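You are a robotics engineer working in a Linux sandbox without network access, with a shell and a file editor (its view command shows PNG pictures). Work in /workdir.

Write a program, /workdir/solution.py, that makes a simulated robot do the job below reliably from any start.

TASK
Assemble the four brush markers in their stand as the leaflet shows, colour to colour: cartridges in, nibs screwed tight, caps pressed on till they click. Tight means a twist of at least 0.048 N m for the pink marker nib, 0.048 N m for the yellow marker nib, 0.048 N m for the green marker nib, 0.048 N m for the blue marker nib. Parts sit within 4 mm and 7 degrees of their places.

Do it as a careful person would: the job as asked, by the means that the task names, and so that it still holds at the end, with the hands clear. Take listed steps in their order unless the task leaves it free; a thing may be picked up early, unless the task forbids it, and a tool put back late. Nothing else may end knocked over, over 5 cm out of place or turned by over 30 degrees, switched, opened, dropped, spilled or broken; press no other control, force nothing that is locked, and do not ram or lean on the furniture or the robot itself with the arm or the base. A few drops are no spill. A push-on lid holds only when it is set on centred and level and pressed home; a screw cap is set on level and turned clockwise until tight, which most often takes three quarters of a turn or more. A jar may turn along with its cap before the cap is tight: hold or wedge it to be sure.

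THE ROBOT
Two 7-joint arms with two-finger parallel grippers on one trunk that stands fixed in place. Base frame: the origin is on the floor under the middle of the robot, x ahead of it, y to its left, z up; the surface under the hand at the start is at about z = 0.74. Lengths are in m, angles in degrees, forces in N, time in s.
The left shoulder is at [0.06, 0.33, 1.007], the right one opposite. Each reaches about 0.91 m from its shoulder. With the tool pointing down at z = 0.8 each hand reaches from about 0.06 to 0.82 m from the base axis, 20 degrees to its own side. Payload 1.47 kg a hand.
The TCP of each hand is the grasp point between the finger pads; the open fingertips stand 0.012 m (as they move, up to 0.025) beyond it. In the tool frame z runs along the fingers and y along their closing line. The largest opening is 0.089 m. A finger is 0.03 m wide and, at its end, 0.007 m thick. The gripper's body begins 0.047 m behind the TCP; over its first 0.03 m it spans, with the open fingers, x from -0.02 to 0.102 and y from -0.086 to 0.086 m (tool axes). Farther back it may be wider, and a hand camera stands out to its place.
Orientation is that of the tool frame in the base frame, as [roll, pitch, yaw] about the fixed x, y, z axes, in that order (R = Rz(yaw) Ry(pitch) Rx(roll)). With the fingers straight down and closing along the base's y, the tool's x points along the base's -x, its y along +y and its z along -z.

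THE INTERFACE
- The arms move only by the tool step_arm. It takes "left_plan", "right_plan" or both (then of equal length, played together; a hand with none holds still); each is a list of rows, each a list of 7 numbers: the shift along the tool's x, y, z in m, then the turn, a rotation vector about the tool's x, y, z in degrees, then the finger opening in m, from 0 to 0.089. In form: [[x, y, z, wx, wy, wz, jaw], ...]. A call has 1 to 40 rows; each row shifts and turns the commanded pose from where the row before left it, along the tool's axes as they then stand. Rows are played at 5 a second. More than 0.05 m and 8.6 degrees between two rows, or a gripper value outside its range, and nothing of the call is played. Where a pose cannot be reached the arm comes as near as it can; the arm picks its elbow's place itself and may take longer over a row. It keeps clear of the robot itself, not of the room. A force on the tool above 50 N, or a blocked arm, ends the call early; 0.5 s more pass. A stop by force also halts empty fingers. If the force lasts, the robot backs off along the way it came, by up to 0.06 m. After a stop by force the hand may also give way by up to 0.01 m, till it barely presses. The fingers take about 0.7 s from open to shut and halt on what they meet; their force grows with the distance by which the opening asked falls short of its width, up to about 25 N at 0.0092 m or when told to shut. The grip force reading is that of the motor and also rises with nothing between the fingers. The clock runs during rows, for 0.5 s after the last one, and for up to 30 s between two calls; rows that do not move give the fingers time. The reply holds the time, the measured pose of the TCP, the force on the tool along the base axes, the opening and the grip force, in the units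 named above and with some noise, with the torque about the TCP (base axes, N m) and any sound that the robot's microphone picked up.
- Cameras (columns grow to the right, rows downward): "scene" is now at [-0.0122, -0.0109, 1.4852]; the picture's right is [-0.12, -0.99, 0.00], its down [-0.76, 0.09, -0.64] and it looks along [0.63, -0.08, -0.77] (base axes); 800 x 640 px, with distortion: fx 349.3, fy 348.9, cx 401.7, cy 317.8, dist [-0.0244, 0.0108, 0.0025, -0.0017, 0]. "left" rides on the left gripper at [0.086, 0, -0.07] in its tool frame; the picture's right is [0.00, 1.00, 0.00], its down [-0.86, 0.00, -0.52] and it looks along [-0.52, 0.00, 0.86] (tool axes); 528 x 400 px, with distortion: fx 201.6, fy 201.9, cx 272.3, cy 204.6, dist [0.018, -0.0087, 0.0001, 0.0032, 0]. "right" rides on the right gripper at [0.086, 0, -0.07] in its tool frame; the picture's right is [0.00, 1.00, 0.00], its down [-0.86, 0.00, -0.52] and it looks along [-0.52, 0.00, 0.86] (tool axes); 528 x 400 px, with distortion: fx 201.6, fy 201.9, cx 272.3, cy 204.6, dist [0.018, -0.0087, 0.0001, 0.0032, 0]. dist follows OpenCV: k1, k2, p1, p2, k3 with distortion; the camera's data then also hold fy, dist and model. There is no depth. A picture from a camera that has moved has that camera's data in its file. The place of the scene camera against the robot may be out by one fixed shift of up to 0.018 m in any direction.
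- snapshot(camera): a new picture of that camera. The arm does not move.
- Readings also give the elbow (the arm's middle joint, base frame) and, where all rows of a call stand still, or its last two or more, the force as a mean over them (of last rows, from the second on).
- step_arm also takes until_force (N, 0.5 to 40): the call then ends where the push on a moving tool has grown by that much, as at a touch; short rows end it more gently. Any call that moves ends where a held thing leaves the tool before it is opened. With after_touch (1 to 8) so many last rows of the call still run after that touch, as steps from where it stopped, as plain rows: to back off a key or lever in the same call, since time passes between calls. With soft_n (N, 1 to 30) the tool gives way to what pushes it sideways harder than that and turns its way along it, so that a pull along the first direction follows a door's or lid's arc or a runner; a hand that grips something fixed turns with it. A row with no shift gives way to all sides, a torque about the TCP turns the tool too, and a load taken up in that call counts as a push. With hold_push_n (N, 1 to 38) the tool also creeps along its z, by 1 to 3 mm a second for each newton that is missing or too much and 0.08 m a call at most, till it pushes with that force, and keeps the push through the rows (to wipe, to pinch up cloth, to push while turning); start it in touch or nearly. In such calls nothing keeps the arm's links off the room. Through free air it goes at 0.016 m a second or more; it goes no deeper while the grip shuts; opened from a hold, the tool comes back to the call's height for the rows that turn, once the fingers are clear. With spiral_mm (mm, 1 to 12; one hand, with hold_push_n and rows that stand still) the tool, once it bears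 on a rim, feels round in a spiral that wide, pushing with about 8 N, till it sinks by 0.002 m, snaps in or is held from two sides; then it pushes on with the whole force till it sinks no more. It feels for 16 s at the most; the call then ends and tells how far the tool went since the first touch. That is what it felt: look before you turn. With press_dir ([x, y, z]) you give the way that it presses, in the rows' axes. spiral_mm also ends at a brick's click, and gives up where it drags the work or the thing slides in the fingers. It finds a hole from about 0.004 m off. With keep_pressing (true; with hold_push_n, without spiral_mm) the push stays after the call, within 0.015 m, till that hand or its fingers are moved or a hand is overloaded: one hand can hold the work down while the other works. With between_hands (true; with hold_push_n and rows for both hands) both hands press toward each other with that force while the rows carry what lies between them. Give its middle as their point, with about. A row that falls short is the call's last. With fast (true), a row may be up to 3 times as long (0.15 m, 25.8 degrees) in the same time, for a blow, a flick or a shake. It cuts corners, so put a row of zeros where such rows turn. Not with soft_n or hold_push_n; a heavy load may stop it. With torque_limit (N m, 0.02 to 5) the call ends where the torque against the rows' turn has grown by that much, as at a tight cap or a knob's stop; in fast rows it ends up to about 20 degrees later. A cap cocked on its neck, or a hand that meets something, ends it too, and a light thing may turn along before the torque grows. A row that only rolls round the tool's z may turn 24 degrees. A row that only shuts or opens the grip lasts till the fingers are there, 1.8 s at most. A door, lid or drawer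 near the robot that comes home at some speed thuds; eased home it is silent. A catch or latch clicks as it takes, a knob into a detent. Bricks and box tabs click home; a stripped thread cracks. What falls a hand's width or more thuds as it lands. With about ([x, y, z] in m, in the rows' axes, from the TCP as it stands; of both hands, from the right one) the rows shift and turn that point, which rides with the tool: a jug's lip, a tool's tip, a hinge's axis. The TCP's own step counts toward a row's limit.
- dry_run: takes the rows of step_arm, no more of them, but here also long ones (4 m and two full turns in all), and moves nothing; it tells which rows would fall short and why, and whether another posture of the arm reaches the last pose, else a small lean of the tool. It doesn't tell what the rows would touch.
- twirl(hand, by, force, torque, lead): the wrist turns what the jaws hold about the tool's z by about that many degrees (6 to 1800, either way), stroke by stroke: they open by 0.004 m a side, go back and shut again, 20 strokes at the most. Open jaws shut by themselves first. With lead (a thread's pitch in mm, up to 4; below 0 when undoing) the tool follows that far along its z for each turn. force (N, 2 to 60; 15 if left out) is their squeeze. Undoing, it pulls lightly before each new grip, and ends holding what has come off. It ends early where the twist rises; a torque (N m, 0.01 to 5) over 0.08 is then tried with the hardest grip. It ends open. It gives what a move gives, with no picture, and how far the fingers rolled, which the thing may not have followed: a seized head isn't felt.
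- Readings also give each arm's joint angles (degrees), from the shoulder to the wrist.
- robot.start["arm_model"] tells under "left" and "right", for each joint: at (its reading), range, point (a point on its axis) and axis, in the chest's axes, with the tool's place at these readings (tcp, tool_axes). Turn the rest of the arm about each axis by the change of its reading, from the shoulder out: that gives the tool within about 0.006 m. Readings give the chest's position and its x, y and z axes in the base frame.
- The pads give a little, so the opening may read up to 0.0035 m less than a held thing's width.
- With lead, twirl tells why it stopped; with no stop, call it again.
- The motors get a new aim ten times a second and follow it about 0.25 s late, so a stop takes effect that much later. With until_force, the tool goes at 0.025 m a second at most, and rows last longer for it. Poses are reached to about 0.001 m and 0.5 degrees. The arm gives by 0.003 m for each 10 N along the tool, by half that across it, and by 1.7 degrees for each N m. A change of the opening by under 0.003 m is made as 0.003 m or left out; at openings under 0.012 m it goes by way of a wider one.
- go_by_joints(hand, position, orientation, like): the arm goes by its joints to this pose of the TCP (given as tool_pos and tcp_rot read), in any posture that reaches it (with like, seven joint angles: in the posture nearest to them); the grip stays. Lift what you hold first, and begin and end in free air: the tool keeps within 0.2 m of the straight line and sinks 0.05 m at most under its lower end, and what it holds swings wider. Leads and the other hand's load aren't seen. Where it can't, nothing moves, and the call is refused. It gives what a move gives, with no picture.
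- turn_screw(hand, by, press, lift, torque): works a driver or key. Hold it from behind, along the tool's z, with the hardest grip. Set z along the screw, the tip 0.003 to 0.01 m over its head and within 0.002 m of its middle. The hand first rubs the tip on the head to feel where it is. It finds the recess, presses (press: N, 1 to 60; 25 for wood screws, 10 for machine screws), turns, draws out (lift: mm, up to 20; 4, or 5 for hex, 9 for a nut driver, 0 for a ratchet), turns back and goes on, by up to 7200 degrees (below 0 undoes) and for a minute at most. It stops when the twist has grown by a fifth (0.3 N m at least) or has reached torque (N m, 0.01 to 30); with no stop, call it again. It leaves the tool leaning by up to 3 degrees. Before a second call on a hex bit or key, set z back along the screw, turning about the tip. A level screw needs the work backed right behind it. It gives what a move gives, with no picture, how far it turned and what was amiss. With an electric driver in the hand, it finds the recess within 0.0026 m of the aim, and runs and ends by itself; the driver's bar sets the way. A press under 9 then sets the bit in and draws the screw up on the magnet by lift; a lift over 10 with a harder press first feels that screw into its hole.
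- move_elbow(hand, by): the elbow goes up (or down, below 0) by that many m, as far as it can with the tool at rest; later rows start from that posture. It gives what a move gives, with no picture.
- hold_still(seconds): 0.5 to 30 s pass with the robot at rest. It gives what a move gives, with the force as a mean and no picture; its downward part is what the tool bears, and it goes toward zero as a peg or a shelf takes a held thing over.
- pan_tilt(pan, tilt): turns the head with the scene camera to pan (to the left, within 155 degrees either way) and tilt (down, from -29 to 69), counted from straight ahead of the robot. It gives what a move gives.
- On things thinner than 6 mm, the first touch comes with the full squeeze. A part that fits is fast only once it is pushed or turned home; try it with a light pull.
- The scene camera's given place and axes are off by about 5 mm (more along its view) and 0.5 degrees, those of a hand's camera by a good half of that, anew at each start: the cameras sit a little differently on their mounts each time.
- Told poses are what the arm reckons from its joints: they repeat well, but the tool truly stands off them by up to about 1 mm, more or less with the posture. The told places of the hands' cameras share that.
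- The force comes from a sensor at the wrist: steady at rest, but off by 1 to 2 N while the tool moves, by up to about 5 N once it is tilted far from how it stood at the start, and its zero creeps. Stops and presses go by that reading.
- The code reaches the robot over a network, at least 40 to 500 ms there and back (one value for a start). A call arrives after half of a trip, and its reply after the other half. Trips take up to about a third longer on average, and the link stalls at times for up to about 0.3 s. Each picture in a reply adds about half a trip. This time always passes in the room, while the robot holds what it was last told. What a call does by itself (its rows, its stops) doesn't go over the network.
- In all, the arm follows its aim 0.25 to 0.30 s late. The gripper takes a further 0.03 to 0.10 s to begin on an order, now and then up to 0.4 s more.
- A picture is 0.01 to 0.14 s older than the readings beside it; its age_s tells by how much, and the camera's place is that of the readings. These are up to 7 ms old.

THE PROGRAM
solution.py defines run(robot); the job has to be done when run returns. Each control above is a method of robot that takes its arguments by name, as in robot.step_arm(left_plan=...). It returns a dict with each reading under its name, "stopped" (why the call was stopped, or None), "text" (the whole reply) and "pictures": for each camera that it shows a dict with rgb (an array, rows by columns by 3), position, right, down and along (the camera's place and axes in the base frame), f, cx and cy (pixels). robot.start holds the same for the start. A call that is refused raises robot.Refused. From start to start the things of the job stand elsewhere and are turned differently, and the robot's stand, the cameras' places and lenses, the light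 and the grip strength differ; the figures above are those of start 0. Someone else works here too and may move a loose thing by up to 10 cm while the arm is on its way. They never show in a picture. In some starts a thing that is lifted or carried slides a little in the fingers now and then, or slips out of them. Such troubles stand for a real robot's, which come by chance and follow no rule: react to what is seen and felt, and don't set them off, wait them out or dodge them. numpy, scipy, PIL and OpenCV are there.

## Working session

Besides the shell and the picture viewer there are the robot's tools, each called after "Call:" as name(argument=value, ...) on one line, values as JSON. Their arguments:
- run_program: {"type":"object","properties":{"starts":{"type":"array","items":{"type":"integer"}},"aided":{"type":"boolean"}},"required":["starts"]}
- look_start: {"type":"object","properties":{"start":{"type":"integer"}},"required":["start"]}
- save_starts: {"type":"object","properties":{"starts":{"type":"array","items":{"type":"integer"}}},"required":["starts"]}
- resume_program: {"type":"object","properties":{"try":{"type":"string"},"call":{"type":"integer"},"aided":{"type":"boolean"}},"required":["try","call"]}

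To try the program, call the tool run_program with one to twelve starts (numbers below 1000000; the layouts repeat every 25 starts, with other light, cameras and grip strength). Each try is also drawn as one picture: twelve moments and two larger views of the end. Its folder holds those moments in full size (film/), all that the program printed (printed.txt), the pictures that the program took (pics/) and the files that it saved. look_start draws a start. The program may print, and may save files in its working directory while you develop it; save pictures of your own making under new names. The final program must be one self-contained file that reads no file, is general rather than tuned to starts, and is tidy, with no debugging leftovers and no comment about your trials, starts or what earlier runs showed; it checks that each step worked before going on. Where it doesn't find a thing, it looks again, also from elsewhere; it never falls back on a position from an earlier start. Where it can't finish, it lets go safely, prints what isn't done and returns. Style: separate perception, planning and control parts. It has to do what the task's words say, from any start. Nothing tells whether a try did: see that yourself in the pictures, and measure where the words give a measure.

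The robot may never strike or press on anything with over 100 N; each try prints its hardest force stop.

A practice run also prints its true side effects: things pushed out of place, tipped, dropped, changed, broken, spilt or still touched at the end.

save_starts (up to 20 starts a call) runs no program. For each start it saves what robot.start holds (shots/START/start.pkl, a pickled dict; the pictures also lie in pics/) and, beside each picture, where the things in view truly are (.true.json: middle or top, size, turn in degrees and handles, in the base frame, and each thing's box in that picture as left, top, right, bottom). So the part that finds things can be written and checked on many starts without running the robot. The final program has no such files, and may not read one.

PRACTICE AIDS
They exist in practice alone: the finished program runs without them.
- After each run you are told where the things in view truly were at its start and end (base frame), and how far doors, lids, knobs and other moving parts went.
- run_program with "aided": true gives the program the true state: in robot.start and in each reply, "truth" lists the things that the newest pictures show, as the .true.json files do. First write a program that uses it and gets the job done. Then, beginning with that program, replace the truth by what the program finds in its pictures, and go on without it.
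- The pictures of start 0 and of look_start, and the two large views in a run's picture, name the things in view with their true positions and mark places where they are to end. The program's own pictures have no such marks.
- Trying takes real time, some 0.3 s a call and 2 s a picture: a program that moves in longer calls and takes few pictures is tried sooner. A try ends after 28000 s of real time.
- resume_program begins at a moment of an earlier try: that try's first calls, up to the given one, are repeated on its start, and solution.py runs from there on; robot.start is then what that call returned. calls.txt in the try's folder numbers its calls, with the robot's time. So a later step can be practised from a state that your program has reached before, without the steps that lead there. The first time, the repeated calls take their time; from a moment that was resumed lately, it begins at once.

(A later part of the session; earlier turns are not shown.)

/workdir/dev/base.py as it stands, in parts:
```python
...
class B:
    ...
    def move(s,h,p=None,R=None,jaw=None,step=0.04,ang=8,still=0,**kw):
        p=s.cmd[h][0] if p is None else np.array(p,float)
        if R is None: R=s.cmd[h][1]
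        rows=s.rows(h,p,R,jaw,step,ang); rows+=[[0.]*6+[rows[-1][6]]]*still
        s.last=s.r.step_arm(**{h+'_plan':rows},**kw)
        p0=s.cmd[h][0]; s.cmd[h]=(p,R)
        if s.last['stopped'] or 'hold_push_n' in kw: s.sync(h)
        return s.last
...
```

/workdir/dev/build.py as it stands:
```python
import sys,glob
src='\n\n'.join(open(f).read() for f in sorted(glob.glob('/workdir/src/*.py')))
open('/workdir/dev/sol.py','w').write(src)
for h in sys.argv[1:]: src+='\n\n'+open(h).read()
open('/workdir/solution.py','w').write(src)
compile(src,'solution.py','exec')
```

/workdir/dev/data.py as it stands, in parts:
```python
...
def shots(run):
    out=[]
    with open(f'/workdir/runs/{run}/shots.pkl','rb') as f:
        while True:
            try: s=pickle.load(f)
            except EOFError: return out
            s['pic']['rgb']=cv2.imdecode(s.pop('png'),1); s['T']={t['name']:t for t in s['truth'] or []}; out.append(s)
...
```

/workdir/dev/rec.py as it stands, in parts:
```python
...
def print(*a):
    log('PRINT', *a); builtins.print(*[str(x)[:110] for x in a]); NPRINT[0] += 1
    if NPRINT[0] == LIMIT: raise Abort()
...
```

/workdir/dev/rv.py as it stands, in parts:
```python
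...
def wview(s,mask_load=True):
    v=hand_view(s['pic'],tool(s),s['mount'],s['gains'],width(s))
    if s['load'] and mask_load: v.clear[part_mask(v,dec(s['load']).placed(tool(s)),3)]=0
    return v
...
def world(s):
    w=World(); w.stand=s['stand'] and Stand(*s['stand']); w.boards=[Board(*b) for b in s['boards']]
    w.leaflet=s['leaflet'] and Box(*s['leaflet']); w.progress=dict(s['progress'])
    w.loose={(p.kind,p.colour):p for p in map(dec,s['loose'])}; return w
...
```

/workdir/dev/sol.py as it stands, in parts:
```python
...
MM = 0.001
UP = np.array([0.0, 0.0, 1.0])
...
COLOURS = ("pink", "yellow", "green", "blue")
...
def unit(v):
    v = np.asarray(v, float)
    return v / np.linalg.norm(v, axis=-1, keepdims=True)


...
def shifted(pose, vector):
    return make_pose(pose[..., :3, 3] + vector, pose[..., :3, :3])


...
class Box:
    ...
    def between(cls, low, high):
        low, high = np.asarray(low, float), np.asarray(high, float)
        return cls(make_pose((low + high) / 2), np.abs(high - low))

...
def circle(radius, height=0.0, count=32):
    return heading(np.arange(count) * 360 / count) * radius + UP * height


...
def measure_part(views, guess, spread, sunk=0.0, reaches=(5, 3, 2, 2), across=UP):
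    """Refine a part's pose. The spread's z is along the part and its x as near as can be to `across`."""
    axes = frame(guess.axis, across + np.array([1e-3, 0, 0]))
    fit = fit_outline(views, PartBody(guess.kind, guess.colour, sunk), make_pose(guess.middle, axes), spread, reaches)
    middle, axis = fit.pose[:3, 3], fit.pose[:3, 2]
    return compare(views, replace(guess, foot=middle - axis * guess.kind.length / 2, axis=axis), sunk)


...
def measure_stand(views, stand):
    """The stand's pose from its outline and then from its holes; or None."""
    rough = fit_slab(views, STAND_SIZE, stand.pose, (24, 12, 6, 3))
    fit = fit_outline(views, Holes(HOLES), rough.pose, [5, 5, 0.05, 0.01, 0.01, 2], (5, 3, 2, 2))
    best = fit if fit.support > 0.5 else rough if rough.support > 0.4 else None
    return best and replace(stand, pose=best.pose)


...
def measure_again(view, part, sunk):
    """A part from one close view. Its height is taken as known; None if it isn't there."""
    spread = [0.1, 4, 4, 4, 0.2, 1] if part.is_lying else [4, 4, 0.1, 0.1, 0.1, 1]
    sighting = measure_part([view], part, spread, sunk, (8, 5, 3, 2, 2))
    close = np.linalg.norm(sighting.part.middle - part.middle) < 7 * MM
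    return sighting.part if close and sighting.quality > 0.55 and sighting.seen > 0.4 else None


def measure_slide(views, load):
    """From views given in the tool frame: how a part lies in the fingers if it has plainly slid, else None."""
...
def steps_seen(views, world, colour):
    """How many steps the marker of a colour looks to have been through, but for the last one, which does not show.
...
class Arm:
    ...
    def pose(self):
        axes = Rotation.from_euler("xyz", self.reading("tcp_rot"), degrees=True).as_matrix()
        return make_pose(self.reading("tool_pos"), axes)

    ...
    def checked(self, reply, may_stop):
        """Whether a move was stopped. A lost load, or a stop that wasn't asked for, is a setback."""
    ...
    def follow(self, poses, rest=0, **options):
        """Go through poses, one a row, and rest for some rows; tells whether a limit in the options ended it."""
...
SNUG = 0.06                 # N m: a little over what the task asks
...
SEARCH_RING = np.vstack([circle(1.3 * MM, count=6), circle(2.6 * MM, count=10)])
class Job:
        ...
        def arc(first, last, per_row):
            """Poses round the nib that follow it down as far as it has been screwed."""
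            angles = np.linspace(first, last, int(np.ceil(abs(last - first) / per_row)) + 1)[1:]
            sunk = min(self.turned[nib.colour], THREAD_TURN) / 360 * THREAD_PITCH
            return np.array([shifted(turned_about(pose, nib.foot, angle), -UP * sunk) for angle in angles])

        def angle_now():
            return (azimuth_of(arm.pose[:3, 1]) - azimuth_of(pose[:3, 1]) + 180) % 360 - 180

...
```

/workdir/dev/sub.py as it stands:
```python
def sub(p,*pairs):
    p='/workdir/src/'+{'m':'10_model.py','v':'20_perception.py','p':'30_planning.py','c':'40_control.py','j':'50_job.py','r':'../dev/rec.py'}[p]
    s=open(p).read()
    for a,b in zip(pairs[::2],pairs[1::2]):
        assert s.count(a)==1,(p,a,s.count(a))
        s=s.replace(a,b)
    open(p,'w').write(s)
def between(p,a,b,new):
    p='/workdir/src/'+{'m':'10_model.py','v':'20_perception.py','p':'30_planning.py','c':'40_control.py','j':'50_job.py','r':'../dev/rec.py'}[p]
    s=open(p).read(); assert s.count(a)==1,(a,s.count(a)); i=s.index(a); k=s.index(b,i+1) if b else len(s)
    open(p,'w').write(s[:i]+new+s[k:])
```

```bash
cd /workdir && sed -n 371,720p src/20_perception.py; sed -n 285,328p src/30_planning.py
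```

```text
        lacking = sure * seen * (1 - own) * (1 - fixed)
        sums += [x.sum() for x in (coloured, coloured * seen, sure * seen, coloured * seen * own,
                                   lacking, lacking * core, around, around * own)]
    area, shown, due, agreed, lacking, lacking_inside, ring, spilt = sums
    quality = agreed / max(agreed + 1.5 * lacking_inside, 0.45 * due, 1) - spilt / max(ring, 1)
    return Sighting(part, agreed - lacking, quality, shown / max(area, 1))


def measure_part(views, guess, spread, sunk=0.0, reaches=(5, 3, 2, 2), across=UP):
    """Refine a part's pose. The spread's z is along the part and its x as near as can be to `across`."""
    axes = frame(guess.axis, across + np.array([1e-3, 0, 0]))
    fit = fit_outline(views, PartBody(guess.kind, guess.colour, sunk), make_pose(guess.middle, axes), spread, reaches)
    middle, axis = fit.pose[:3, 3], fit.pose[:3, 2]
    return compare(views, replace(guess, foot=middle - axis * guess.kind.length / 2, axis=axis), sunk)


def sunk_length(kind, axis):
    return SOCKET_DEPTH if kind in (BARREL, CARTRIDGE) and axis[2] > 0.9 else 0.0


def guesses(views, view, pixels, kind, colour):
    """The poses, lying or standing, that best explain a patch of pixels in a view."""
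    pixels = pixels[np.linspace(0, len(pixels) - 1, min(len(pixels), 70)).astype(int)].astype(float)

    def best_poses(directions, heights, count):
        middles = np.vstack([view.on_plane(pixels, TABLE_Z + height) for height in heights])
        middles, axes = np.repeat(middles, len(directions), axis=0), np.tile(directions, (len(middles), 1))
        inside, outside = PartBody(kind, colour, sunk_length(kind, axes[0])).agreement(views, middles, axes)
        score = inside - 0.7 * outside
        for _ in range(count):
            best = np.argmax(score)
            if score[best] > 0.4:
                yield Part(kind, colour, middles[best] - axes[best] * kind.length / 2, axes[best])
            score[(axes @ axes[best] > 0.7) & (np.linalg.norm(middles - middles[best], axis=1) < 20 * MM)] = 0

    yield from best_poses(heading(np.arange(0, 360, 15)), LYING_LEVELS + kind.radius, 2)
    for axis in (UP,) if kind is CARTRIDGE else (UP, -UP):
        standing = [part for level in STANDING_LEVELS for part in best_poses(axis[None], [level + kind.length / 2], 1)]
        yield from sorted(standing, key=lambda part: -compare(views, part, sunk_length(kind, axis)).gain)[:2]


def overlap(a, b):
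    """Whether two parts would have to share the same space."""
    points = a.at(np.linspace(0.15, 0.85, 7) * a.kind.length)
    return min(solid.distance(points).min() for solid in b.solids()) < 0


def settle_guess(views, guess):
    """The best sighting near a guess. A cap is also tried end for end, and shifted by the width of its ring."""
    def measured(part, reaches):
        spread = [6, 6, 6, 12, 2, 1] if part.is_lying else [6, 6, 6, 0.3, 0.3, 1]
        return measure_part(views, part, spread, sunk_length(part.kind, part.axis), reaches)

    first = measured(guess, (6, 4, 3, 2))
    if guess.kind is not CAP or first.quality < 0.6:
        return first
    part = first.part
    sight = unit(part.middle - np.mean([view.origin for view in views], axis=0))
    variants = [replace(part, foot=part.middle + sight * depth + part.axis * (shift - way * CAP.length / 2), axis=way * part.axis)
                for way in (1, -1) for shift in np.arange(-6, 7, 2) * MM for depth in np.arange(-10, 11, 5) * MM]
    best = max(variants, key=lambda variant: compare(views, variant).gain)
    return max(first, measured(best, (2, 1.5, 1.5)), key=lambda sighting: sighting.gain)


def unexplained(view, colour, parts, least=0.5, margin=5):
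    """The pixels of a colour that none of the parts accounts for."""
    mask = (paint(view, colour) > least) & (view.clear > 0)
    for part in parts:
        if part.colour == colour:
            mask &= ~part_mask(view, part, margin)
    return mask


def find_parts(views, colour, kinds, is_plausible):
    """The loose parts of a colour that two or more views show, one of each kind at most."""
    sightings = []
    for view in views:
        patches = unexplained(view, colour, [s.part for s in sightings if s.quality > 0.9], margin=2)
        for pixels in blobs(cv2.morphologyEx(np.uint8(patches), cv2.MORPH_CLOSE, np.ones((5, 5), np.uint8)), 50):
            if is_plausible(view.on_plane(pixels.mean(axis=0), TABLE_Z + 20 * MM)[0]):
                sightings += [settle_guess(views, guess) for kind in kinds
                              for guess in guesses(views, view, pixels, kind, colour)]
    chosen = []
    for sighting in sorted(sightings, key=lambda s: -s.gain):
        part = sighting.part
        highest_ground = STAND_TOP + 20 * MM if part.is_lying else SOCKET_BOARD_TOP
        if (sighting.quality > 0.78 and sighting.seen > 0.8 and TABLE_Z - 5 * MM < part.lowest < highest_ground + 5 * MM
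                and not any(o.part.kind is part.kind or overlap(o.part, part) or overlap(part, o.part) for o in chosen)):
            chosen.append(sighting)
    return chosen


# --- The table from the head's camera ----------------------------------------

SURFACE_REDNESS = {"table": (-0.24, -0.075), "pale": (-0.075, 0.08), "wood": (0.05, 0.4)}
CELL = 4 * MM
WORK_AREA = np.array([[0.2, -0.8], [1.1, 0.8]])


def surface(view, name):
    """For each pixel, from 0 to 1, how surely it shows that surface."""
    if name not in view.maps:
        low, high = SURFACE_REDNESS[name]
        view.maps[name] = np.clip(0.5 + np.minimum(view.redness - low, high - view.redness) / 0.05, 0, 1)
    return view.maps[name]


def placements(view, name, height, inside, outside, yaws):
    """Level poses, best first, at which one rectangle (x0, x1, y0, y1) shows a surface and others the table."""
    cells = np.stack(np.meshgrid(*(np.arange(a, b, CELL) for a, b in WORK_AREA.T), [height], indexing="ij"), -1)[:, :, 0]
    own, table = (sample(surface(view, key), view.project(cells)) for key in (name, "table"))
    ticks = np.arange(-60, 61) * CELL
    offsets = np.stack(np.meshgrid(ticks, ticks, indexing="ij"), -1)

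    def share(image, rectangles, yaw):
        x, y = np.moveaxis(offsets @ turn(UP * yaw)[:2, :2], -1, 0)
        masks = [(x >= x0) & (x <= x1) & (y >= y0) & (y <= y1) for x0, x1, y0, y1 in rectangles]
        return cv2.filter2D(image, -1, np.float32(np.mean([m / m.sum() for m in masks], axis=0)),
                            borderType=cv2.BORDER_CONSTANT)

    scores = np.array([share(own, [inside], yaw) + share(table, outside, yaw) for yaw in yaws]) / 2
    while scores.max() > 0.55:
        k, row, column = np.unravel_index(np.argmax(scores), scores.shape)
        yield make_pose(cells[row, column], turn(UP * yaws[k]))
        scores[:, np.linalg.norm(cells - cells[row, column], axis=-1) < 0.2] = 0


def slab_placements(view, name, size, height):
    x, y = np.asarray(size[:2]) / 2
    near, far = 6 * MM, 22 * MM + height - TABLE_Z
    rim = [(x + near, x + far, -y, y), (-x - far, -x - near, -y, y), (-x, x, y + near, y + far), (-x, x, -y - far, -y - near)]
    return placements(view, name, height, (-x, x, -y, y), rim, np.arange(-90, 90, 4))


def fit_slab(views, size, pose, reaches):
    return fit_outline(views, OnTable(slab(size).skin(1.0)), pose, [15, 15, 0.01, 0.01, 0.01, 4], reaches)


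def find_stand(view, known):
    """The stand, with the order of the colours read from its labels; or None. A known one has not been turned round."""
    patch = np.array([(x, y, 0) for x in (-10, 0, 10) for y in (-3, 0, 3)]) * MM

    def label_shares(stand):
        pixels = view.project(transform(stand.pose, LABELS[:, None] + patch))
        return np.array([sample(paint(view, colour), label).mean() for colour, label in zip(stand.order, pixels)])

    for rough in slab_placements(view, "wood", STAND_SIZE, STAND_TOP):
        fitted = fit_slab([view], STAND_SIZE, rough, (6, 4, 2, 2)).pose
        stands = [Stand(pose, order) for pose in (fitted, fitted @ make_pose(np.zeros(3), turn(UP * 180)))
                  for order in itertools.permutations(COLOURS)
                  if not known or (order == known.order and pose[:3, 0] @ known.pose[:3, 0] > 0)]
        best = max(stands, key=lambda stand: label_shares(stand).sum())
        if np.sum(label_shares(best) > 0.3) >= (2 if known else 3):
            return best
    return None


def find_boards(view, known):
    """The boards. The one with studs shows them as dark dots, but so do sockets once their parts are gone."""
    light = view.rgb.max(axis=2)
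    dots = 1 - ndimage.minimum_filter(light, 7) / (cv2.medianBlur(np.uint8(light.clip(0, 255)), 15) + 1.0)
    boards = []
    for rough in itertools.islice(slab_placements(view, "pale", BOARD_SIZE, STUD_BOARD_TOP), 2):
        board = refined_board([view], Board(rough, True), (6, 4, 2, 2))
        pixels = view.project(transform(board.pose, STUDS))
        coloured = np.max([sample(cv2.dilate(paint(view, c), np.ones((7, 7))), pixels) for c in COLOURS], axis=0)
        studded = [other.studded for other in known if np.linalg.norm(other.pose[:3, 3] - board.pose[:3, 3]) < 0.15]
        if not (studded[0] if studded else np.sum((sample(dots, pixels) > 0.25) & (coloured < 0.3)) >= 2):
            raised = shifted(board.pose, (SOCKET_BOARD_TOP - STUD_BOARD_TOP) * UP)
            board = refined_board([view], Board(raised, False), (6, 4, 2, 2))
        boards.append(board)
    return boards


def refined_board(views, board, reaches):
    fit = fit_slab(views, board.size, board.pose, reaches)
    return replace(board, pose=fit.pose) if fit.support > 0.4 and fit.found > 60 else board


def find_leaflet(view):
    """A box that begins at the leaflet's leaning face and takes in all that is behind it; or None."""
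    y, lean = LEAFLET_WIDTH / 2, make_pose(np.zeros(3), turn([0, LEAFLET_LEAN, 0]))
    face = transform(lean, np.array([(0, side * y, z) for side in (-1, 1) for z in (0, LEAFLET_SLANT)]))
    rim = [(-0.02, -0.004, -y, y), (0, 0.05, y + 0.01, y + 0.05), (0, 0.05, -y - 0.05, -y - 0.01)]
    for rough in placements(view, "pale", TABLE_Z, (0.004, 0.03, -y, y), rim, np.arange(-40, 41, 4)):
        fit = fit_outline([view], OnTable(face), rough, [15, 15, 0.01, 0.01, 0.01, 4], (6, 4, 2, 2))
        if fit.support > 0.25:
            return Box.between([0, -y, -0.1], [0.25, y, LEAFLET_SLANT]).placed(fit.pose @ lean)
    return None


def blank_out_fixtures(view, world):
    """Take the leaflet's prints, the labels and the markers in the stand out of a view's colours."""
    face = world.leaflet.half * [[-1, side, height] for side in (-1, 1) for height in (-0.45, 1)] if world.leaflet else None
    prints = hull_mask(view, [] if face is None else [transform(world.leaflet.pose, face)], 2)
    patch = np.array([(x, y, 0) for x in (-25, 25) for y in (-11, 11)]) * MM
    for colour, label in zip(world.stand.order, LABELS):
        pieces = [transform(world.stand.pose, label + patch)]
        if world.progress[colour]:
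            pieces += [corners for corners, _, _ in slices_of(world.marker(colour))]
        view.fixed[colour] = np.uint8(prints | hull_mask(view, pieces, 4))
        paint(view, colour)[view.fixed[colour] > 0] = 0


def find_spots(view, world):
    """The patches of the parts' colours on the table, the boards and the stand that no known part accounts for."""
    blank_out_fixtures(view, world)
    light = view.rgb.mean(axis=2)
    lit = light > 0.4 * np.percentile(light, 75)
    ground = np.float32(lit) * np.maximum(surface(view, "table"), surface(view, "pale"))
    ground[hull_mask(view, [world.stand.solid().skin(1.0)], 0)] = 1
    least_area = 30 * MM ** 2 * (view.focus[0] / (view.origin[2] - TABLE_Z)) ** 2
    spots = []
    for colour in COLOURS:
        patches = unexplained(view, colour, world.loose.values(), 0.35)
        for pixels in blobs(cv2.morphologyEx(np.uint8(patches), cv2.MORPH_CLOSE, np.ones((7, 3))), least_area):
            middle = pixels.mean(axis=0)
            around = middle + circle(1.0)[:, :2] * (np.ptp(pixels, axis=0) / 2 + 5)
            rough = view.on_plane(middle, SOCKET_BOARD_TOP + 20 * MM)[0]
            level, height = world.level_at(rough), (70 if world.has_sockets_at(rough) else 25) * MM
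            place = view.on_plane(middle, level + height / 2)[0]
            if sample(ground, around).mean() > 0.5 and np.all((WORK_AREA[0] < place[:2]) & (place[:2] < WORK_AREA[1])):
                solid = Rod(place - UP * height / 2, place + UP * height / 2, 18 * MM)
                spots.append(Spot(colour, place, [solid] if level < STAND_TOP - MM else []))
    return spots


def note_scene(view, world):
    """Take what is known of the table anew from a view of all of it; tells whether it shows the stand."""
    stand = find_stand(view, world.stand)
    if stand:
        if not world.stand or np.abs(transform(world.stand.pose, HOLES) - transform(stand.pose, HOLES)).max() > 15 * MM:
            world.stand = stand     # else the close look that was had of it tells more
        world.leaflet = find_leaflet(view) or world.leaflet
        world.boards, world.loose = find_boards(view, world.boards), {}
        world.spots = find_spots(view, world)
    return bool(stand)


# --- Close looks with a hand's camera ----------------------------------------

LOOK_RADIUS = 0.085     # how far from the place looked at a pair of views shows all


def measure_stand(views, stand):
    """The stand's pose from its outline and then from its holes; or None."""
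    rough = fit_slab(views, STAND_SIZE, stand.pose, (24, 12, 6, 3))
    fit = fit_outline(views, Holes(HOLES), rough.pose, [5, 5, 0.05, 0.01, 0.01, 2], (5, 3, 2, 2))
    best = fit if fit.support > 0.5 else rough if rough.support > 0.4 else None
    return best and replace(stand, pose=best.pose)


def rested(part, world):
    """A part that seems to rest on the ground or in a socket, set exactly there."""
    level = world.level_at(part.at(np.linspace(0.2, 0.8, 3) * part.kind.shank))
    if part.tilt < 5 and world.has_sockets_at(part.foot) and part.lowest < level - SOCKET_DEPTH / 2:
        level -= SOCKET_DEPTH
    gap = part.lowest - level
    return part.moved(-UP * gap) if abs(np.sin(np.radians(2 * part.tilt))) < 0.17 and abs(gap) < 6 * MM else part


def note_parts(views, place, world):
    """Bring what is known of the loose parts round a place up to date; gives the parts that were seen well."""
    def is_near(point, reach=LOOK_RADIUS):
        return np.linalg.norm((point - place)[:2]) < reach

    world.boards = [refined_board(views, board, (10, 6, 3, 2)) for board in world.boards]
    world.loose = {key: part for key, part in world.loose.items() if not is_near(part.middle)}
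    world.spots = [spot for spot in world.spots if not is_near(spot.place)]
    for view in views:
        blank_out_fixtures(view, world)
    found = []
    for colour in COLOURS:
        sightings = find_parts(views, colour, world.loose_kinds(colour), lambda point: is_near(point, 1.4 * LOOK_RADIUS))
        parts = [rested(s.part, world) for s in sightings if s.seen > 0.9 and is_near(s.part.middle, 1.2 * LOOK_RADIUS)]
        for part in parts:
            world.note(part)
        found += parts
        for pixels in blobs(unexplained(views[0], colour, [*world.loose.values(), *(s.part for s in sightings)]), 60):
            rough = views[0].on_plane(pixels.mean(axis=0), STUD_BOARD_TOP + 10 * MM)[0]
            level, height = world.level_at(rough), (70 if world.has_sockets_at(rough) else 22) * MM
            (x, y), size, angle = cv2.minAreaRect(np.float32(views[0].on_plane(pixels, level + 10 * MM)[:, :2]))
            middle = np.array([x, y, level + height / 2])
            if is_near(middle):
                world.spots.append(Spot(colour, middle, [Box(make_pose(middle, turn(UP * angle)), [*size, height])]))
    return found


def measure_again(view, part, sunk):
    """A part from one close view. Its height is taken as known; None if it isn't there."""
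    spread = [0.1, 4, 4, 4, 0.2, 1] if part.is_lying else [4, 4, 0.1, 0.1, 0.1, 1]
    sighting = measure_part([view], part, spread, sunk, (8, 5, 3, 2, 2))
    close = np.linalg.norm(sighting.part.middle - part.middle) < 7 * MM
    return sighting.part if close and sighting.quality > 0.55 and sighting.seen > 0.4 else None


def measure_slide(views, load):
    """From views given in the tool frame: how a part lies in the fingers if it has plainly slid, else None."""
    for view in views:
        view.clear[cv2.GaussianBlur(view.rgb, (0, 0), 1).max(axis=2) < 30] = 0     # too dark to show a colour
    side, pivot = np.array([0.0, 1.0, 0.0]), UP * (fingertip(load.width) - 12 * MM)
    across = np.cross(side, unit(load.middle - views[0].origin))
    slides = [load.placed(make_pose(pivot + across * shift, turn(side * angle)) @ make_pose(-pivot))
              for shift in np.arange(-20, 21, 2.5) * MM for angle in range(-40, 41, 10)]
    gains = np.array([compare(views, part).gain for part in slides]) / (len(views) * part_mask(views[0], load, 0).sum())
    ends = views[0].project(np.array([part.at(np.array([0, load.kind.length])) for part in (load, *slides)]))
    slight = np.linalg.norm(ends[1:] - ends[0], axis=-1).max(axis=1) <= 7
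    return slides[np.argmax(gains)] if gains.max() - gains[slight].max() > 0.075 else None


def measure_marker(views, marker):
    """The sighting of a marker that stands in its hole, where it may lean a little."""
    return measure_part(views, marker, [3, 3, 0.4, 0.4, 0.4, 1], HOLE_DEPTH, (7, 5, 3, 2, 2))


def measure_nib(views, nib):
    """A nib on its barrel, seen from above, with its height taken as known; None if it isn't there."""
    sighting = measure_part(views, nib, [4, 4, 2, 0.2, 0.2, 1], reaches=(8, 5, 3, 2, 2))
    shift = sighting.part.at(NIB.shank / 2) - nib.at(NIB.shank / 2)
    return nib.moved(shift * [1, 1, 0]) if sighting.quality > 0.55 else None


def measure_hole(views, hole):
    """The middle of a hole in the stand's top from a guess, which stands if the hand hides it; None if it isn't there."""
    fit = fit_outline(views, Holes([np.zeros(3)]), make_pose(hole), [4, 4, 0.3, 0.01, 0.01, 0.01], (6, 4, 2, 2))
    return hole if fit.expected < 40 else fit.pose[:3, 3] if fit.support > 0.5 else None


def measure_aim(views, world, step, colour):
    """The point on which a step's part has to be centred; None if its hole or its marker isn't there."""
    if step is SET_BARREL:
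        holes = (measure_hole(views, stand.hole(colour)) for stand in (measure_stand(views, world.stand), world.stand) if stand)
        return next((hole for hole in holes if hole is not None), None)
    sighting = measure_marker(views, world.marker(colour))
    return sighting.part.at(step.narrows) if sighting.quality > 0.55 and sighting.seen > 0.3 else None


def steps_seen(views, world, colour):
    """How many steps the marker of a colour looks to have been through, but for the last one, which does not show.

    None if the views show neither a marker nor an empty hole.
    """
    sightings = [measure_marker(views, world.marker(colour, steps)) for steps in range(1, len(STEPS))]
    best = max(sightings, key=lambda sighting: sighting.gain)
    if best.quality > 0.55:
        return sightings.index(best) + 1
    return None if measure_hole(views, world.stand.hole(colour)) is None else 0
        best = np.argmin(total)
        return Reach(poses[index[best]], q[best], rise, there[best], total[best]) if np.isfinite(total[best]) else None

    def leg_is_free(self, start, end, jaw, load, ends):
        """Whether the straight way between two postures is clear; a load also keeps near the line of the ends."""
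        steps = int(np.abs(end - start).max() / 2.5) + 2
        q = start + np.linspace(0, 1, steps)[:, None] * (end - start)
        places = self.chain.forward(q)[0][:, :3, 3]
        if load is not None:
            line = (ends[1] - ends[0])[:2]
            along = np.clip((places - ends[0])[:, :2] @ line / (line @ line + 1e-9), 0, 1)
            if np.linalg.norm((places - ends[0])[:, :2] - np.outer(along, line), axis=1).max() > 0.1:
                return False
        from_ends = np.linalg.norm(places[:, None] - ends, axis=2).min(axis=1)
        needed = np.minimum(TRAVEL_CLEARANCE, 3 * MM + 0.3 * from_ends)
        return all(np.all(self.arm_clearance(q[k::3], jaw, load) > needed[k::3]) for k in range(min(3, steps)))

    def route(self, goal, jaw, load=None):
        """Postures that lead to the goal posture by straight legs, or None."""
        ends = np.array([self.posture, goal])
        tools = self.chain.forward(ends)[0]
        places = tools[:, :3, 3]

        def is_free(stops):
            stops = [self.posture, *stops]
            return all(self.leg_is_free(a, b, jaw, load, places) for a, b in zip(stops, stops[1:]))

        def raised(share, rise, inward):
            """A posture on the way that has the tool over the straight line, raised and drawn in."""
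            q = self.posture + share * (goal - self.posture)
            tool = self.chain.forward(q)[0]
            place = places[0] + share * (places[1] - places[0])
            tool[0, :3, 3] = place + rise * UP + inward * unit(self.chain.shoulder - place)
            q_new, reached = self.chain.refine(tool, q)
            return q_new[0] if reached[0] and abs(q_new[0, 6] - q[6]) < 90 else None

        if is_free([goal]):
            return [goal]
        for shares in ([0.5], [0.15, 0.85], [0, 0.5, 1], [0, 0.25, 0.5, 0.75, 1]):
            for rise, inward in itertools.product((0.03, 0.07, 0.12, 0.18), (0, 0.05, 0.09)):
                stops = [raised(share, rise, inward) for share in shares]
                if all(q is not None for q in stops) and is_free(stops + [goal]):
                    return stops + [goal]
        return None
```

```bash
cd /workdir && ls runs | tail -20; grep -n "PRINT" runs/023_start30/log.txt; n=$(grep -n "PRINT" runs/023_start30/log.txt | head -1 | cut -d: -f1); awk -v n=$n 'NR>n-62 && NR<=n' runs/023_start30/log.txt | cut -c1-200
```

```text
020_start14
021_start14
022_start1
022_start12
022_start14
022_start23
022_start24
022_start8
023_start28
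023_start29
023_start30
023_start31
023_start32
023_start34
023_start35
023_start36
023_start40
023_start42
023_start45
023_start46
813:PRINT Setback at 'nib screwed tight', pink: the pink nib does not get tight.
1447:PRINT All four markers are assembled.
   shot 75 left screw
= measure_nib <pink nib [514.   14.5 863. ] tilt 0.0 az 0 err [ 0.  -0.5  1. ]> 0.0s
  #610  944.0 st l n9f [510.9  13.9 895.5] q [ 40  14  -3 115 -10  42  43] F [-0.3, -0.6, 0.5] T [0.11, -0.03, 0.05] w 0.0288   
  #611  945.8 st l n5f [510.7  14.6 873.6] q [ 40  15  -3 116 -10  39  44] F [-0.3, -0.2, 0.4] T [0.04, -0.03, 0.04] w 0.0288   
  #612  947.0 st l n2f [511.5  14.1 864.9] q [ 40  16  -3 117 -11  37  45] F [-0.6, -0.2, 0.1] T [0.05, -0.09, 0.04] w 0.0288   
  #613  948.2 st l n1 [511.6  14.5 865.1] q [ 40  16  -3 117 -11  37  45] F [-0.3, 1.8, 0.7] T [0.1, -0.08, 0.03] w 0.0192   
  #614  953.1 st l n18t [516.4  16.6 864.6] q [  11   27   22  100    1   59 -113] F [2.5, 3.1, 1.3] T [0.28, -0.01, 0.04] w 0.0192   
  #615  955.1 st l n1 [516.5  16.5 864.7] q [  11   27   22  100    1   59 -113] F [-0.1, -0.1, 0.1] T [0.03, -0.02, 0.03] w 0.0283   
  #616  957.5 st l n8 [510.6  13.6 864.7] q [ 41  16  -4 117 -10  38  45] F [-0.4, -0.8, 0.3] T [0.11, -0.05, 0.05] w 0.0283   
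  #617  959.0 st l n1 [510.6  14.7 864.2] q [ 41  16  -4 117 -10  38  45] F [-0.8, 2.1, 0.8] T [0.15, -0.08, 0.05] w 0.0196   
  #618  964.0 st l n18t [517.9  17.3 863.5] q [  12   27   22  100    1   59 -113] F [2.2, 3.4, 0.2] T [0.19, -0.13, 0.03] w 0.0196   
  #619  965.6 st l n1 [518.   17.3 863.6] q [  12   27   22  100    1   59 -113] F [-0.3, -0.2, 0.1] T [0.06, -0.04, 0.03] w 0.0283   
  #620  968.0 st l n8 [508.3  12.  863.7] q [ 41  16  -4 117 -10  38  45] F [-0.7, -0.3, 0.0] T [0.05, -0.11, 0.03] w 0.0283   
  #621  969.2 st l n1 [508.9  14.4 864. ] q [ 41  16  -4 117 -10  38  45] F [-1.1, 2.9, 0.8] T [0.15, -0.05, 0.05] w 0.0196   
  #622  974.2 st l n18t [519.2  18.5 863.4] q [  11   27   23  100    1   59 -112] F [3.1, 4.7, 1.8] T [0.25, -0.11, 0.04] w 0.0196   
  #623  975.8 st l n1 [519.1  18.5 863.3] q [  11   28   23  100    1   59 -113] F [-0.1, -0.1, -0.2] T [0.02, 0.0, 0.02] w 0.0283   
  #624  978.2 st l n8 [507.   10.6 862.1] q [ 41  16  -4 118 -10  37  44] F [-0.4, 0.3, 0.0] T [0.08, -0.1, 0.03] w 0.0283   
  #625  979.6 st l n1 [508.2  13.8 862.1] q [ 41  16  -4 118 -10  37  45] F [-1.6, 6.7, 2.6] T [0.26, -0.06, 0.1] w 0.0192   
  #626  984.0 st l n18t [519.6  18.3 861.5] q [  11   28   23  100    0   59 -112] F [4.0, 7.2, 0.3] T [0.29, -0.12, 0.03] w 0.0192   
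  #627  985.6 st l n1 [519.9  18.2 861.6] q [  10   28   23   99    0   59 -112] F [-0.3, -0.1, 0.1] T [0.03, -0.06, 0.03] w 0.0283   
  #628  988.0 st l n8 [506.    9.8 862.9] q [ 41  16  -4 118 -10  36  46] F [0.3, 1.4, -0.1] T [0.14, -0.1, 0.05] w 0.0288   
  #629  989.2 st l n1 [506.9  13.3 862.8] q [ 41  16  -4 118 -10  37  45] F [-2.2, 8.6, 4.3] T [0.29, -0.06, 0.11] w 0.0192   
  #630  993.6 st l n18t [519.7  17.2 862.5] q [  10   28   24   99    0   60 -112] F [2.7, 9.8, 4.3] T [0.23, 0.12, 0.0] w 0.0192   
  #631  995.9 st l n1 [520.2  18.3 862.2] q [   9   28   24   99    0   60 -113] F [-0.3, 0.1, 0.0] T [0.01, -0.05, 0.03] w 0.0283   
  #632  998.3 st l n8 [507.    9.5 860.2] q [ 41  16  -4 118 -11  36  46] F [0.8, 2.8, 1.7] T [0.16, -0.07, 0.05] w 0.0293   
  #633  999.5 st l n1 [507.3  13.5 860.2] q [ 41  16  -4 118 -11  37  46] F [-1.2, 9.1, 3.3] T [0.29, -0.06, 0.09] w 0.0192   
  #634 1003.9 st l n18t [518.7  17.8 860. ] q [  10   28   24  100    0   58 -112] F [4.6, 9.3, 0.8] T [0.32, -0.06, 0.02] w 0.0192   
  #635 1005.6 st l n1 [518.9  17.4 859.9] q [  10   28   24  100    0   58 -112] F [-0.2, -0.1, 0.1] T [0.04, -0.03, 0.03] w 0.0283   
  #636 1008.0 st l n8 [507.9   9.5 860.9] q [ 40  16  -3 118 -10  36  45] F [0.3, 3.5, 2.1] T [0.15, -0.11, 0.04] w 0.0293   
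  #637 1009.2 st l n1 [507.9  13.3 861.4] q [ 40  16  -3 118 -10  37  45] F [-0.5, 9.3, 3.0] T [0.3, -0.13, 0.1] w 0.0196   
  #638 1015.8 st l n29t [519.1  17.1 860.6] q [  10   28   24  100    0   59 -112] F [2.2, 9.2, 2.6] T [0.34, 0.07, 0.01] w 0.0192   
  #639 1017.5 st l n1 [519.1  16.8 860.7] q [  10   28   24   99    0   59 -112] F [-0.2, 0.1, 0.3] T [-0.01, -0.05, 0.04] w 0.0283   
  #640 1019.9 st l n8 [508.    9.8 859.7] q [ 40  16  -3 118 -10  35  44] F [0.7, 2.7, 1.6] T [0.14, -0.1, 0.04] w 0.0293   
  #641 1021.3 st l n1 [508.8  13.7 859.9] q [ 41  16  -4 118 -11  36  45] F [-0.6, 7.7, 3.2] T [0.33, -0.06, 0.09] w 0.0196   
  #642 1028.3 st l n29t [518.9  17.1 859.3] q [  10   28   24   99   -1   59 -112] F [3.3, 8.3, 1.3] T [0.24, 0.04, 0.01] w 0.0196   
  #643 1030.0 st l n1 [518.9  16.9 859.3] q [  10   29   24   99   -1   59 -112] F [-0.3, 0.0, 0.1] T [0.01, -0.04, 0.03] w 0.0288   
  #644 1032.5 st l n8 [507.2   9.5 859.9] q [ 40  16  -3 118 -10  36  44] F [0.6, 2.9, 0.7] T [0.09, -0.08, 0.04] w 0.0293   
  #645 1033.9 st l n1 [508.3  13.7 860. ] q [ 40  16  -3 118 -10  36  44] F [-0.9, 8.2, 2.9] T [0.3, -0.04, 0.1] w 0.0196   
  #646 1040.5 st l n29t [519.4  17.2 859.5] q [   9   28   25  100   -1   59 -112] F [2.0, 9.9, 1.6] T [0.29, 0.05, 0.02] w 0.0192   
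  #647 1042.6 st l n1 [519.9  18.2 859.5] q [   9   29   25   99    0   59 -112] F [-0.1, 0.4, 0.2] T [-0.04, -0.02, 0.03] w 0.0283   
  #648 1045.1 st l n8 [508.    9.4 859.9] q [ 40  16  -3 118 -10  36  45] F [0.3, 3.4, 0.4] T [0.16, -0.08, 0.06] w 0.0293   
  #649 1046.3 st l n1 [508.3  13.4 860.2] q [ 40  16  -3 118 -11  36  46] F [-0.9, 8.4, 3.2] T [0.33, -0.02, 0.1] w 0.0192   
  #650 1053.0 st l n29t [519.4  17.3 859.7] q [   9   28   25  100   -1   59 -112] F [2.8, 9.2, 2.7] T [0.37, 0.06, 0.01] w 0.0192   
  #651 1054.6 st l n1 [519.7  17.  859.6] q [   9   29   25   99   -1   59 -112] F [-0.4, -0.2, 0.0] T [0.04, -0.07, 0.03] w 0.0283   
  #652 1057.0 st l n8 [507.7   9.2 859.7] q [ 40  17  -3 118 -11  36  46] F [-0.3, 2.5, 1.6] T [0.12, -0.06, 0.06] w 0.0293   
  #653 1058.2 st l n1 [508.   13.5 859.8] q [ 40  16  -3 118 -11  36  46] F [-1.0, 8.2, 3.9] T [0.32, -0.09, 0.1] w 0.0192   
  #654 1064.8 st l n29t [519.6  17.3 859.4] q [   9   29   25   99   -1   59 -112] F [2.9, 8.8, 1.4] T [0.28, 0.04, 0.01] w 0.0192   
  #655 1066.5 st l n1 [519.5  17.1 859.4] q [   9   29   26   99   -1   59 -111] F [0.0, 0.4, -0.1] T [-0.05, 0.0, 0.04] w 0.0283   
  #656 1069.0 st l n8 [507.7   9.6 859.5] q [ 40  16  -2 118 -11  35  45] F [0.0, 2.6, 1.6] T [0.12, -0.09, 0.05] w 0.0293   
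  #657 1070.4 st l n1 [508.1  13.7 860. ] q [ 40  16  -3 118 -11  36  46] F [-1.0, 7.6, 2.6] T [0.3, -0.11, 0.1] w 0.0196   
  #658 1077.0 st l n29t [519.6  17.2 859.3] q [   8   29   26   99   -2   59 -111] F [3.2, 8.1, 1.1] T [0.17, 0.05, 0.02] w 0.0196   
  #659 1078.7 st l n1 [519.5  17.2 859.2] q [   8   29   26   99   -2   59 -111] F [-0.3, 0.0, 0.1] T [0.02, -0.05, 0.03] w 0.0288   
  #660 1081.1 st l n8 [508.    9.5 859.6] q [ 39  17  -2 118 -11  36  45] F [1.0, 2.1, -0.1] T [0.1, -0.1, 0.04] w 0.0293   
  #661 1082.3 st l n1 [508.4  13.5 859.8] q [ 39  16  -2 118 -11  37  46] F [-0.9, 7.6, 2.4] T [0.3, -0.07, 0.08] w 0.0192   
  #662 1088.9 st l n29t [519.2  17.4 859.4] q [   8   29   26  100   -2   59 -111] F [3.5, 8.1, 0.7] T [0.23, 0.02, 0.02] w 0.0192   
  #663 1090.6 st l n1 [519.1  17.4 859.3] q [   8   29   26  100   -2   59 -111] F [-0.1, 0.0, 0.0] T [0.01, -0.01, 0.02] w 0.0283   
  #664 1093.2 st l n8 [508.2   9.6 860.3] q [ 39  16  -2 118 -10  36  45] F [-0.1, 2.5, 0.1] T [0.11, -0.04, 0.06] w 0.0293   
  #665 1094.5 st l n1 [508.5  13.6 860.3] q [ 39  16  -2 118 -11  36  45] F [-1.2, 8.3, 3.0] T [0.31, -0.06, 0.09] w 0.0196   
  #666 1101.1 st l n29t [519.6  16.8 859.8] q [   8   29   26   99   -2   59 -111] F [2.5, 9.4, 3.0] T [0.22, 0.06, 0.02] w 0.0192   
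  #667 1102.7 st l n1 [519.8  16.8 859.8] q [   8   29   26   99   -2   59 -111] F [0.0, 0.3, 0.1] T [-0.04, -0.01, 0.03] w 0.0283   
  #668 1105.1 st l n8 [507.3   9.6 859.4] q [ 39  16  -2 118 -11  36  46] F [0.0, 2.1, 0.4] T [0.11, -0.02, 0.05] w 0.0288   
PRINT Setback at 'nib screwed tight', pink: the pink nib does not get tight.
```

```bash
cd /workdir/dev && cat > e5.py <<'EOF'
from sub import sub, between
between('v', 'def measure_again(', 'def measure_slide(', '''def measure_again(view, part, sunk):
    """A part from one close view, with its height taken as known; None if it isn't there.

    A part that is partly hidden, but seems not to have moved, is taken to be where it was.
    """
    spread = [0.1, 4, 4, 4, 0.2, 1] if part.is_lying else [4, 4, 0.1, 0.1, 0.1, 1]
    sighting = measure_part([view], part, spread, sunk, (8, 5, 3, 2, 2))
    moved = np.linalg.norm(sighting.part.middle - part.middle)
    if sighting.seen > 0.4 and sighting.quality > 0.55 and moved < 7 * MM:
        return sighting.part
    return part if sighting.seen > 0.4 and sighting.quality > 0.3 and moved < 4 * MM else None


''')
sub('c', '''        self.load = None    # the loose part in the fingers, in the tool frame
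''', '''        self.sent = None    # the pose to which rows last sent the hand
        self.load = None    # the loose part in the fingers, in the tool frame
''',
'''    def follow(self, poses, rest=0, **options):
        """Go through poses, one a row, and rest for some rows; tells whether a limit in the options ended it."""
        steps = np.linalg.inv([self.pose, *poses][:-1]) @ poses if len(poses) else []
''', '''    def follow(self, poses, rest=0, chained=False, **options):
        """Go through poses, one a row, and rest for some rows; tells whether a limit in the options ended it.

        The way counts from where the hand is, which makes up for what the last move fell short by. A chained
        way counts from where the hand was sent, so that it does not strain ever harder at something fixed.
        """
        steps = np.linalg.inv([self.sent if chained else self.pose, *poses][:-1]) @ poses if len(poses) else []
''',
'''            if self.checked(reply, "until_force" in options or "torque_limit" in options):
                return True
        return False
''', '''            if self.checked(reply, "until_force" in options or "torque_limit" in options):
                self.sent = self.pose
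                return True
        self.sent = poses[-1] if len(poses) else self.sent
        return False
''',
'''        """Go straight to a pose. What the last move fell short by is made up for."""''', '''        """Go straight to a pose; tells whether a limit in the options ended the move."""''')
sub('j', '''            tight = (arm.follow(shifted(poses, -np.outer(lead, UP)), torque_limit=SNUG)''',
'''            tight = (arm.follow(shifted(poses, -np.outer(lead, UP)), chained=True, torque_limit=SNUG)''',
'''            arm.follow(arc(angle_now(), stroke + 0.1, 20), fast=True)''', '''            arm.follow(arc(angle_now(), stroke + 0.1, 20), chained=True, fast=True)''',
'''SEARCH_RING = np.vstack([circle(1.3 * MM, count=6), circle(2.6 * MM, count=10)])
''', '',
'''        for offset in (np.zeros(3), *SEARCH_RING):''', '''        for offset in search_offsets(reach.pose):''')
sub('p', '''def turned_about(poses, point, angle):''', '''def search_offsets(pose):
    """Level shifts by which to feel for an opening, the likeliest first.

    The fingers centre a part along their closing line, so it is less sure how it sits across that line.
    """
    closing = unit(pose[:3, 1] * [1, 1, 0])
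    grid = np.array(list(itertools.product(range(-2, 3), range(-4, 5))))
    doubt = np.linalg.norm(grid / [2, 4], axis=1)
    grid = grid[np.argsort(doubt, kind="stable")][:np.sum(doubt <= 1)]
    return grid @ [closing, np.cross(closing, UP)] * 1.5 * MM


def turned_about(poses, point, angle):''')
EOF
python3 e5.py && cd .. && python3 dev/build.py dev/rec.py && cd dev && python3 -c "
from sol import *
print((search_offsets(np.eye(4))/MM).round(1)[:, :2].tolist())"; cat rv.py
```

```text
[[0.0, 0.0], [-1.5, 0.0], [1.5, 0.0], [0.0, -1.5], [-3.0, 0.0], [3.0, 0.0], [0.0, 1.5], [-1.5, -1.5], [1.5, -1.5], [-1.5, 1.5], [1.5, 1.5], [-3.0, -1.5], [3.0, -1.5], [-3.0, 1.5], [3.0, 1.5], [-4.5, 0.0], [4.5, 0.0], [-4.5, -1.5], [4.5, -1.5], [-4.5, 1.5], [4.5, 1.5], [0.0, -3.0], [-6.0, 0.0], [6.0, 0.0], [0.0, 3.0]]
"""Replay helpers for recorded runs."""
import sys; sys.path.insert(0,'/workdir/dev')
from data import *
from sol import *
np.set_printoptions(precision=2, suppress=True, linewidth=200)
K={k.name:k for k in KINDS}
def dec(e): return e and Part(K[e[0]],e[1],e[2],e[3])
def tool(s):
    h=s['cam']; st=s['state']
    return make_pose(st[h+'_tool_pos'],Rotation.from_euler('xyz',st[h+'_tcp_rot'],degrees=True).as_matrix())
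def width(s): return s['state'][s['cam']+'_width']
def wview(s,mask_load=True):
    v=hand_view(s['pic'],tool(s),s['mount'],s['gains'],width(s))
    if s['load'] and mask_load: v.clear[part_mask(v,dec(s['load']).placed(tool(s)),3)]=0
    return v
def tview(s): return View(s['pic'],s['mount'],s['gains'])
def world(s):
    w=World(); w.stand=s['stand'] and Stand(*s['stand']); w.boards=[Board(*b) for b in s['boards']]
    w.leaflet=s['leaflet'] and Box(*s['leaflet']); w.progress=dict(s['progress'])
    w.loose={(p.kind,p.colour):p for p in map(dec,s['loose'])}; return w
def tname(kind,c): return f"{c} {'ink' if kind is CARTRIDGE else 'marker'} {kind.name}"
def crop(v,parts,c,R=45,K=5,cols=((255,255,255),(255,0,0),(0,255,255))):
    u=v.project(np.array(c)); x0,y0=int(u[0]-R),int(u[1]-R)
    M=np.float32([[K,0,-K*x0+(K-1)/2],[0,K,-K*y0+(K-1)/2]])
    im=cv2.warpAffine(np.clip(v.rgb,0,255).astype(np.uint8),M,(2*R*K,2*R*K),flags=cv2.INTER_CUBIC)
    for p,col in zip(parts,list(cols)*9):
        for w in v.project(outline(v,[c for c,_,_ in slices_of(p)],3)[0]): cv2.circle(im,tuple((M@[*w,1]).round().astype(int)),1,col,-1)
    return im
```

```bash
cd /workdir/dev && cat data.py | head -30; cat > t_empty.py <<'EOF'
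from rv import *
import glob
for r in sorted(glob.glob('../runs/02[23]_*')):
    S=[s for s in shots(r.split('/')[-1]) ]
    ins=[i for i,s in enumerate(S) if s['tag']=='inspect' and s['cam']!='scene']
    pairs=[(i,i+1) for i in ins[::2]]
    for a,b in pairs:
        w=world(S[a])
        if min(w.progress.values())>0: continue
        views=[wview(S[a]),wview(S[b])]
        w.stand=measure_stand(views,w.stand) or w.stand
        print(r[-12:],a,w.progress,{c:steps_seen(views,w,c) for c in COLOURS})
EOF
timeout 500 python3 t_empty.py
```

```text
import pickle,cv2,numpy as np,glob
from PIL import Image
def shots(run):
    out=[]
    with open(f'/workdir/runs/{run}/shots.pkl','rb') as f:
        while True:
            try: s=pickle.load(f)
            except EOFError: return out
            s['pic']['rgb']=cv2.imdecode(s.pop('png'),1); s['T']={t['name']:t for t in s['truth'] or []}; out.append(s)
def mont(ims,cols=3,scale=1,out='/workdir/dev/m.png'):
    ims=[cv2.resize(m,None,fx=scale,fy=scale,interpolation=cv2.INTER_CUBIC if scale>1 else cv2.INTER_AREA) if scale!=1 else m for m in ims]
    w=max(m.shape[1] for m in ims);h=max(m.shape[0] for m in ims)
    W=np.zeros((h*((len(ims)+cols-1)//cols),w*cols,3),np.uint8)
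    for i,m in enumerate(ims): W[(i//cols)*h:(i//cols)*h+m.shape[0],(i%cols)*w:(i%cols)*w+m.shape[1]]=m if m.ndim==3 else m[...,None]
    Image.fromarray(W).save(out)
if __name__=='__main__':
    import sys
    S=shots(sys.argv[1]); mont([S[int(i)]['pic']['rgb'] for i in sys.argv[4:]],int(sys.argv[2]),float(sys.argv[3]))
s/022_start1 13 {'pink': 0, 'yellow': 0, 'green': 0, 'blue': 0} {'pink': 0, 'yellow': 0, 'green': 0, 'blue': 0}
/023_start31 82 {'pink': 0, 'yellow': 0, 'green': 0, 'blue': 0} {'pink': None, 'yellow': None, 'green': None, 'blue': None}
/023_start45 26 {'pink': 1, 'yellow': 1, 'green': 1, 'blue': 0} {'pink': 1, 'yellow': 1, 'green': 1, 'blue': 0}
/023_start45 31 {'pink': 1, 'yellow': 1, 'green': 1, 'blue': 0} {'pink': 1, 'yellow': 1, 'green': 1, 'blue': 0}
```

```bash
cd /workdir && python3 dev/build.py && awk 'length>120 {print FILENAME":"FNR": "length}' src/*.py | tr '\n' ' '; echo; python3 - <<'EOF'
import re,ast
s=open('solution.py').read()
t=ast.parse(s)
names=set()
for n in ast.walk(t):
    if isinstance(n,(ast.FunctionDef,ast.ClassDef)): names.add(n.name)
    if isinstance(n,ast.Name) and isinstance(n.ctx,ast.Store): names.add(n.id)
    if isinstance(n,ast.Attribute) and isinstance(n.ctx,ast.Store): names.add(n.attr)
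    if isinstance(n,ast.alias): names.add(n.name)
    if isinstance(n,ast.arg): names.add(n.arg)
for k in sorted(names):
    if len(re.findall(r'\b'+re.escape(k)+r'\b',s))<2: print('once:',k)
# unused locals / args
for f in ast.walk(t):
    if isinstance(f,ast.FunctionDef):
        st={n.id for n in ast.walk(f) if isinstance(n,ast.Name) and isinstance(n.ctx,ast.Store)}|{a.arg for a in f.args.args}
        ld={n.id for n in ast.walk(f) if isinstance(n,ast.Name) and isinstance(n.ctx,ast.Load)}
        u=st-ld-{'_','self'}
        if u: print(f.name,u)
EOF
python3 -m pyflakes solution.py 2>&1 | head; grep -n "across=\|origin=\|least=\|splits\|spacing=" solution.py | cut -c1-150
```

```text
src/10_model.py:186: 122 src/20_perception.py:290: 130 src/20_perception.py:312: 122 src/20_perception.py:317: 133 src/20_perception.py:351: 126 src/20_perception.py:429: 130 src/20_perception.py:458: 121 src/20_perception.py:480: 121 src/20_perception.py:501: 126 src/20_perception.py:564: 124 src/20_perception.py:644: 121 src/20_perception.py:699: 122 src/20_perception.py:707: 128 src/30_planning.py:199: 125 src/30_planning.py:235: 128 src/30_planning.py:289: 139 src/30_planning.py:294: 122 src/30_planning.py:350: 129 src/30_planning.py:370: 137 src/30_planning.py:375: 129 src/30_planning.py:465: 121 src/40_control.py:98: 122 src/50_job.py:135: 121 src/50_job.py:205: 122 
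once: __str__
once: numpy
once: run
shows {'normals', 'view', 'pixels'}
is_edge {'normals', 'view', 'pixels'}
shows {'normals', 'view', 'pixels'}
python3.13: No module named pyflakes
475:def outline(view, pieces, spacing=1.5):
778:def measure_part(views, guess, spread, sunk=0.0, reaches=(5, 3, 2, 2), across=UP):
834:def unexplained(view, colour, parts, least=0.5, margin=5):
1279:def holdings(load, part, spacing=10):
1398:    def best_reach(self, poses, costs, rise=0.0, others=(), origin=None):
1504:    def placing(self, load, step, origin=None):
1533:    def laying(self, load, origin=None):
1548:        reach = self.best_reach(poses, costs + 2.0 * (poses[:, 2, :3] @ load.axis > 0.9), 0.07, origin=origin)
1743:    def go_by_joints(self, goal, splits=2):
1757:            if not splits:
1759:            self.go_by_joints((self.posture + goal) / 2, splits - 1)
1760:            self.go_by_joints(goal, splits - 1)
```

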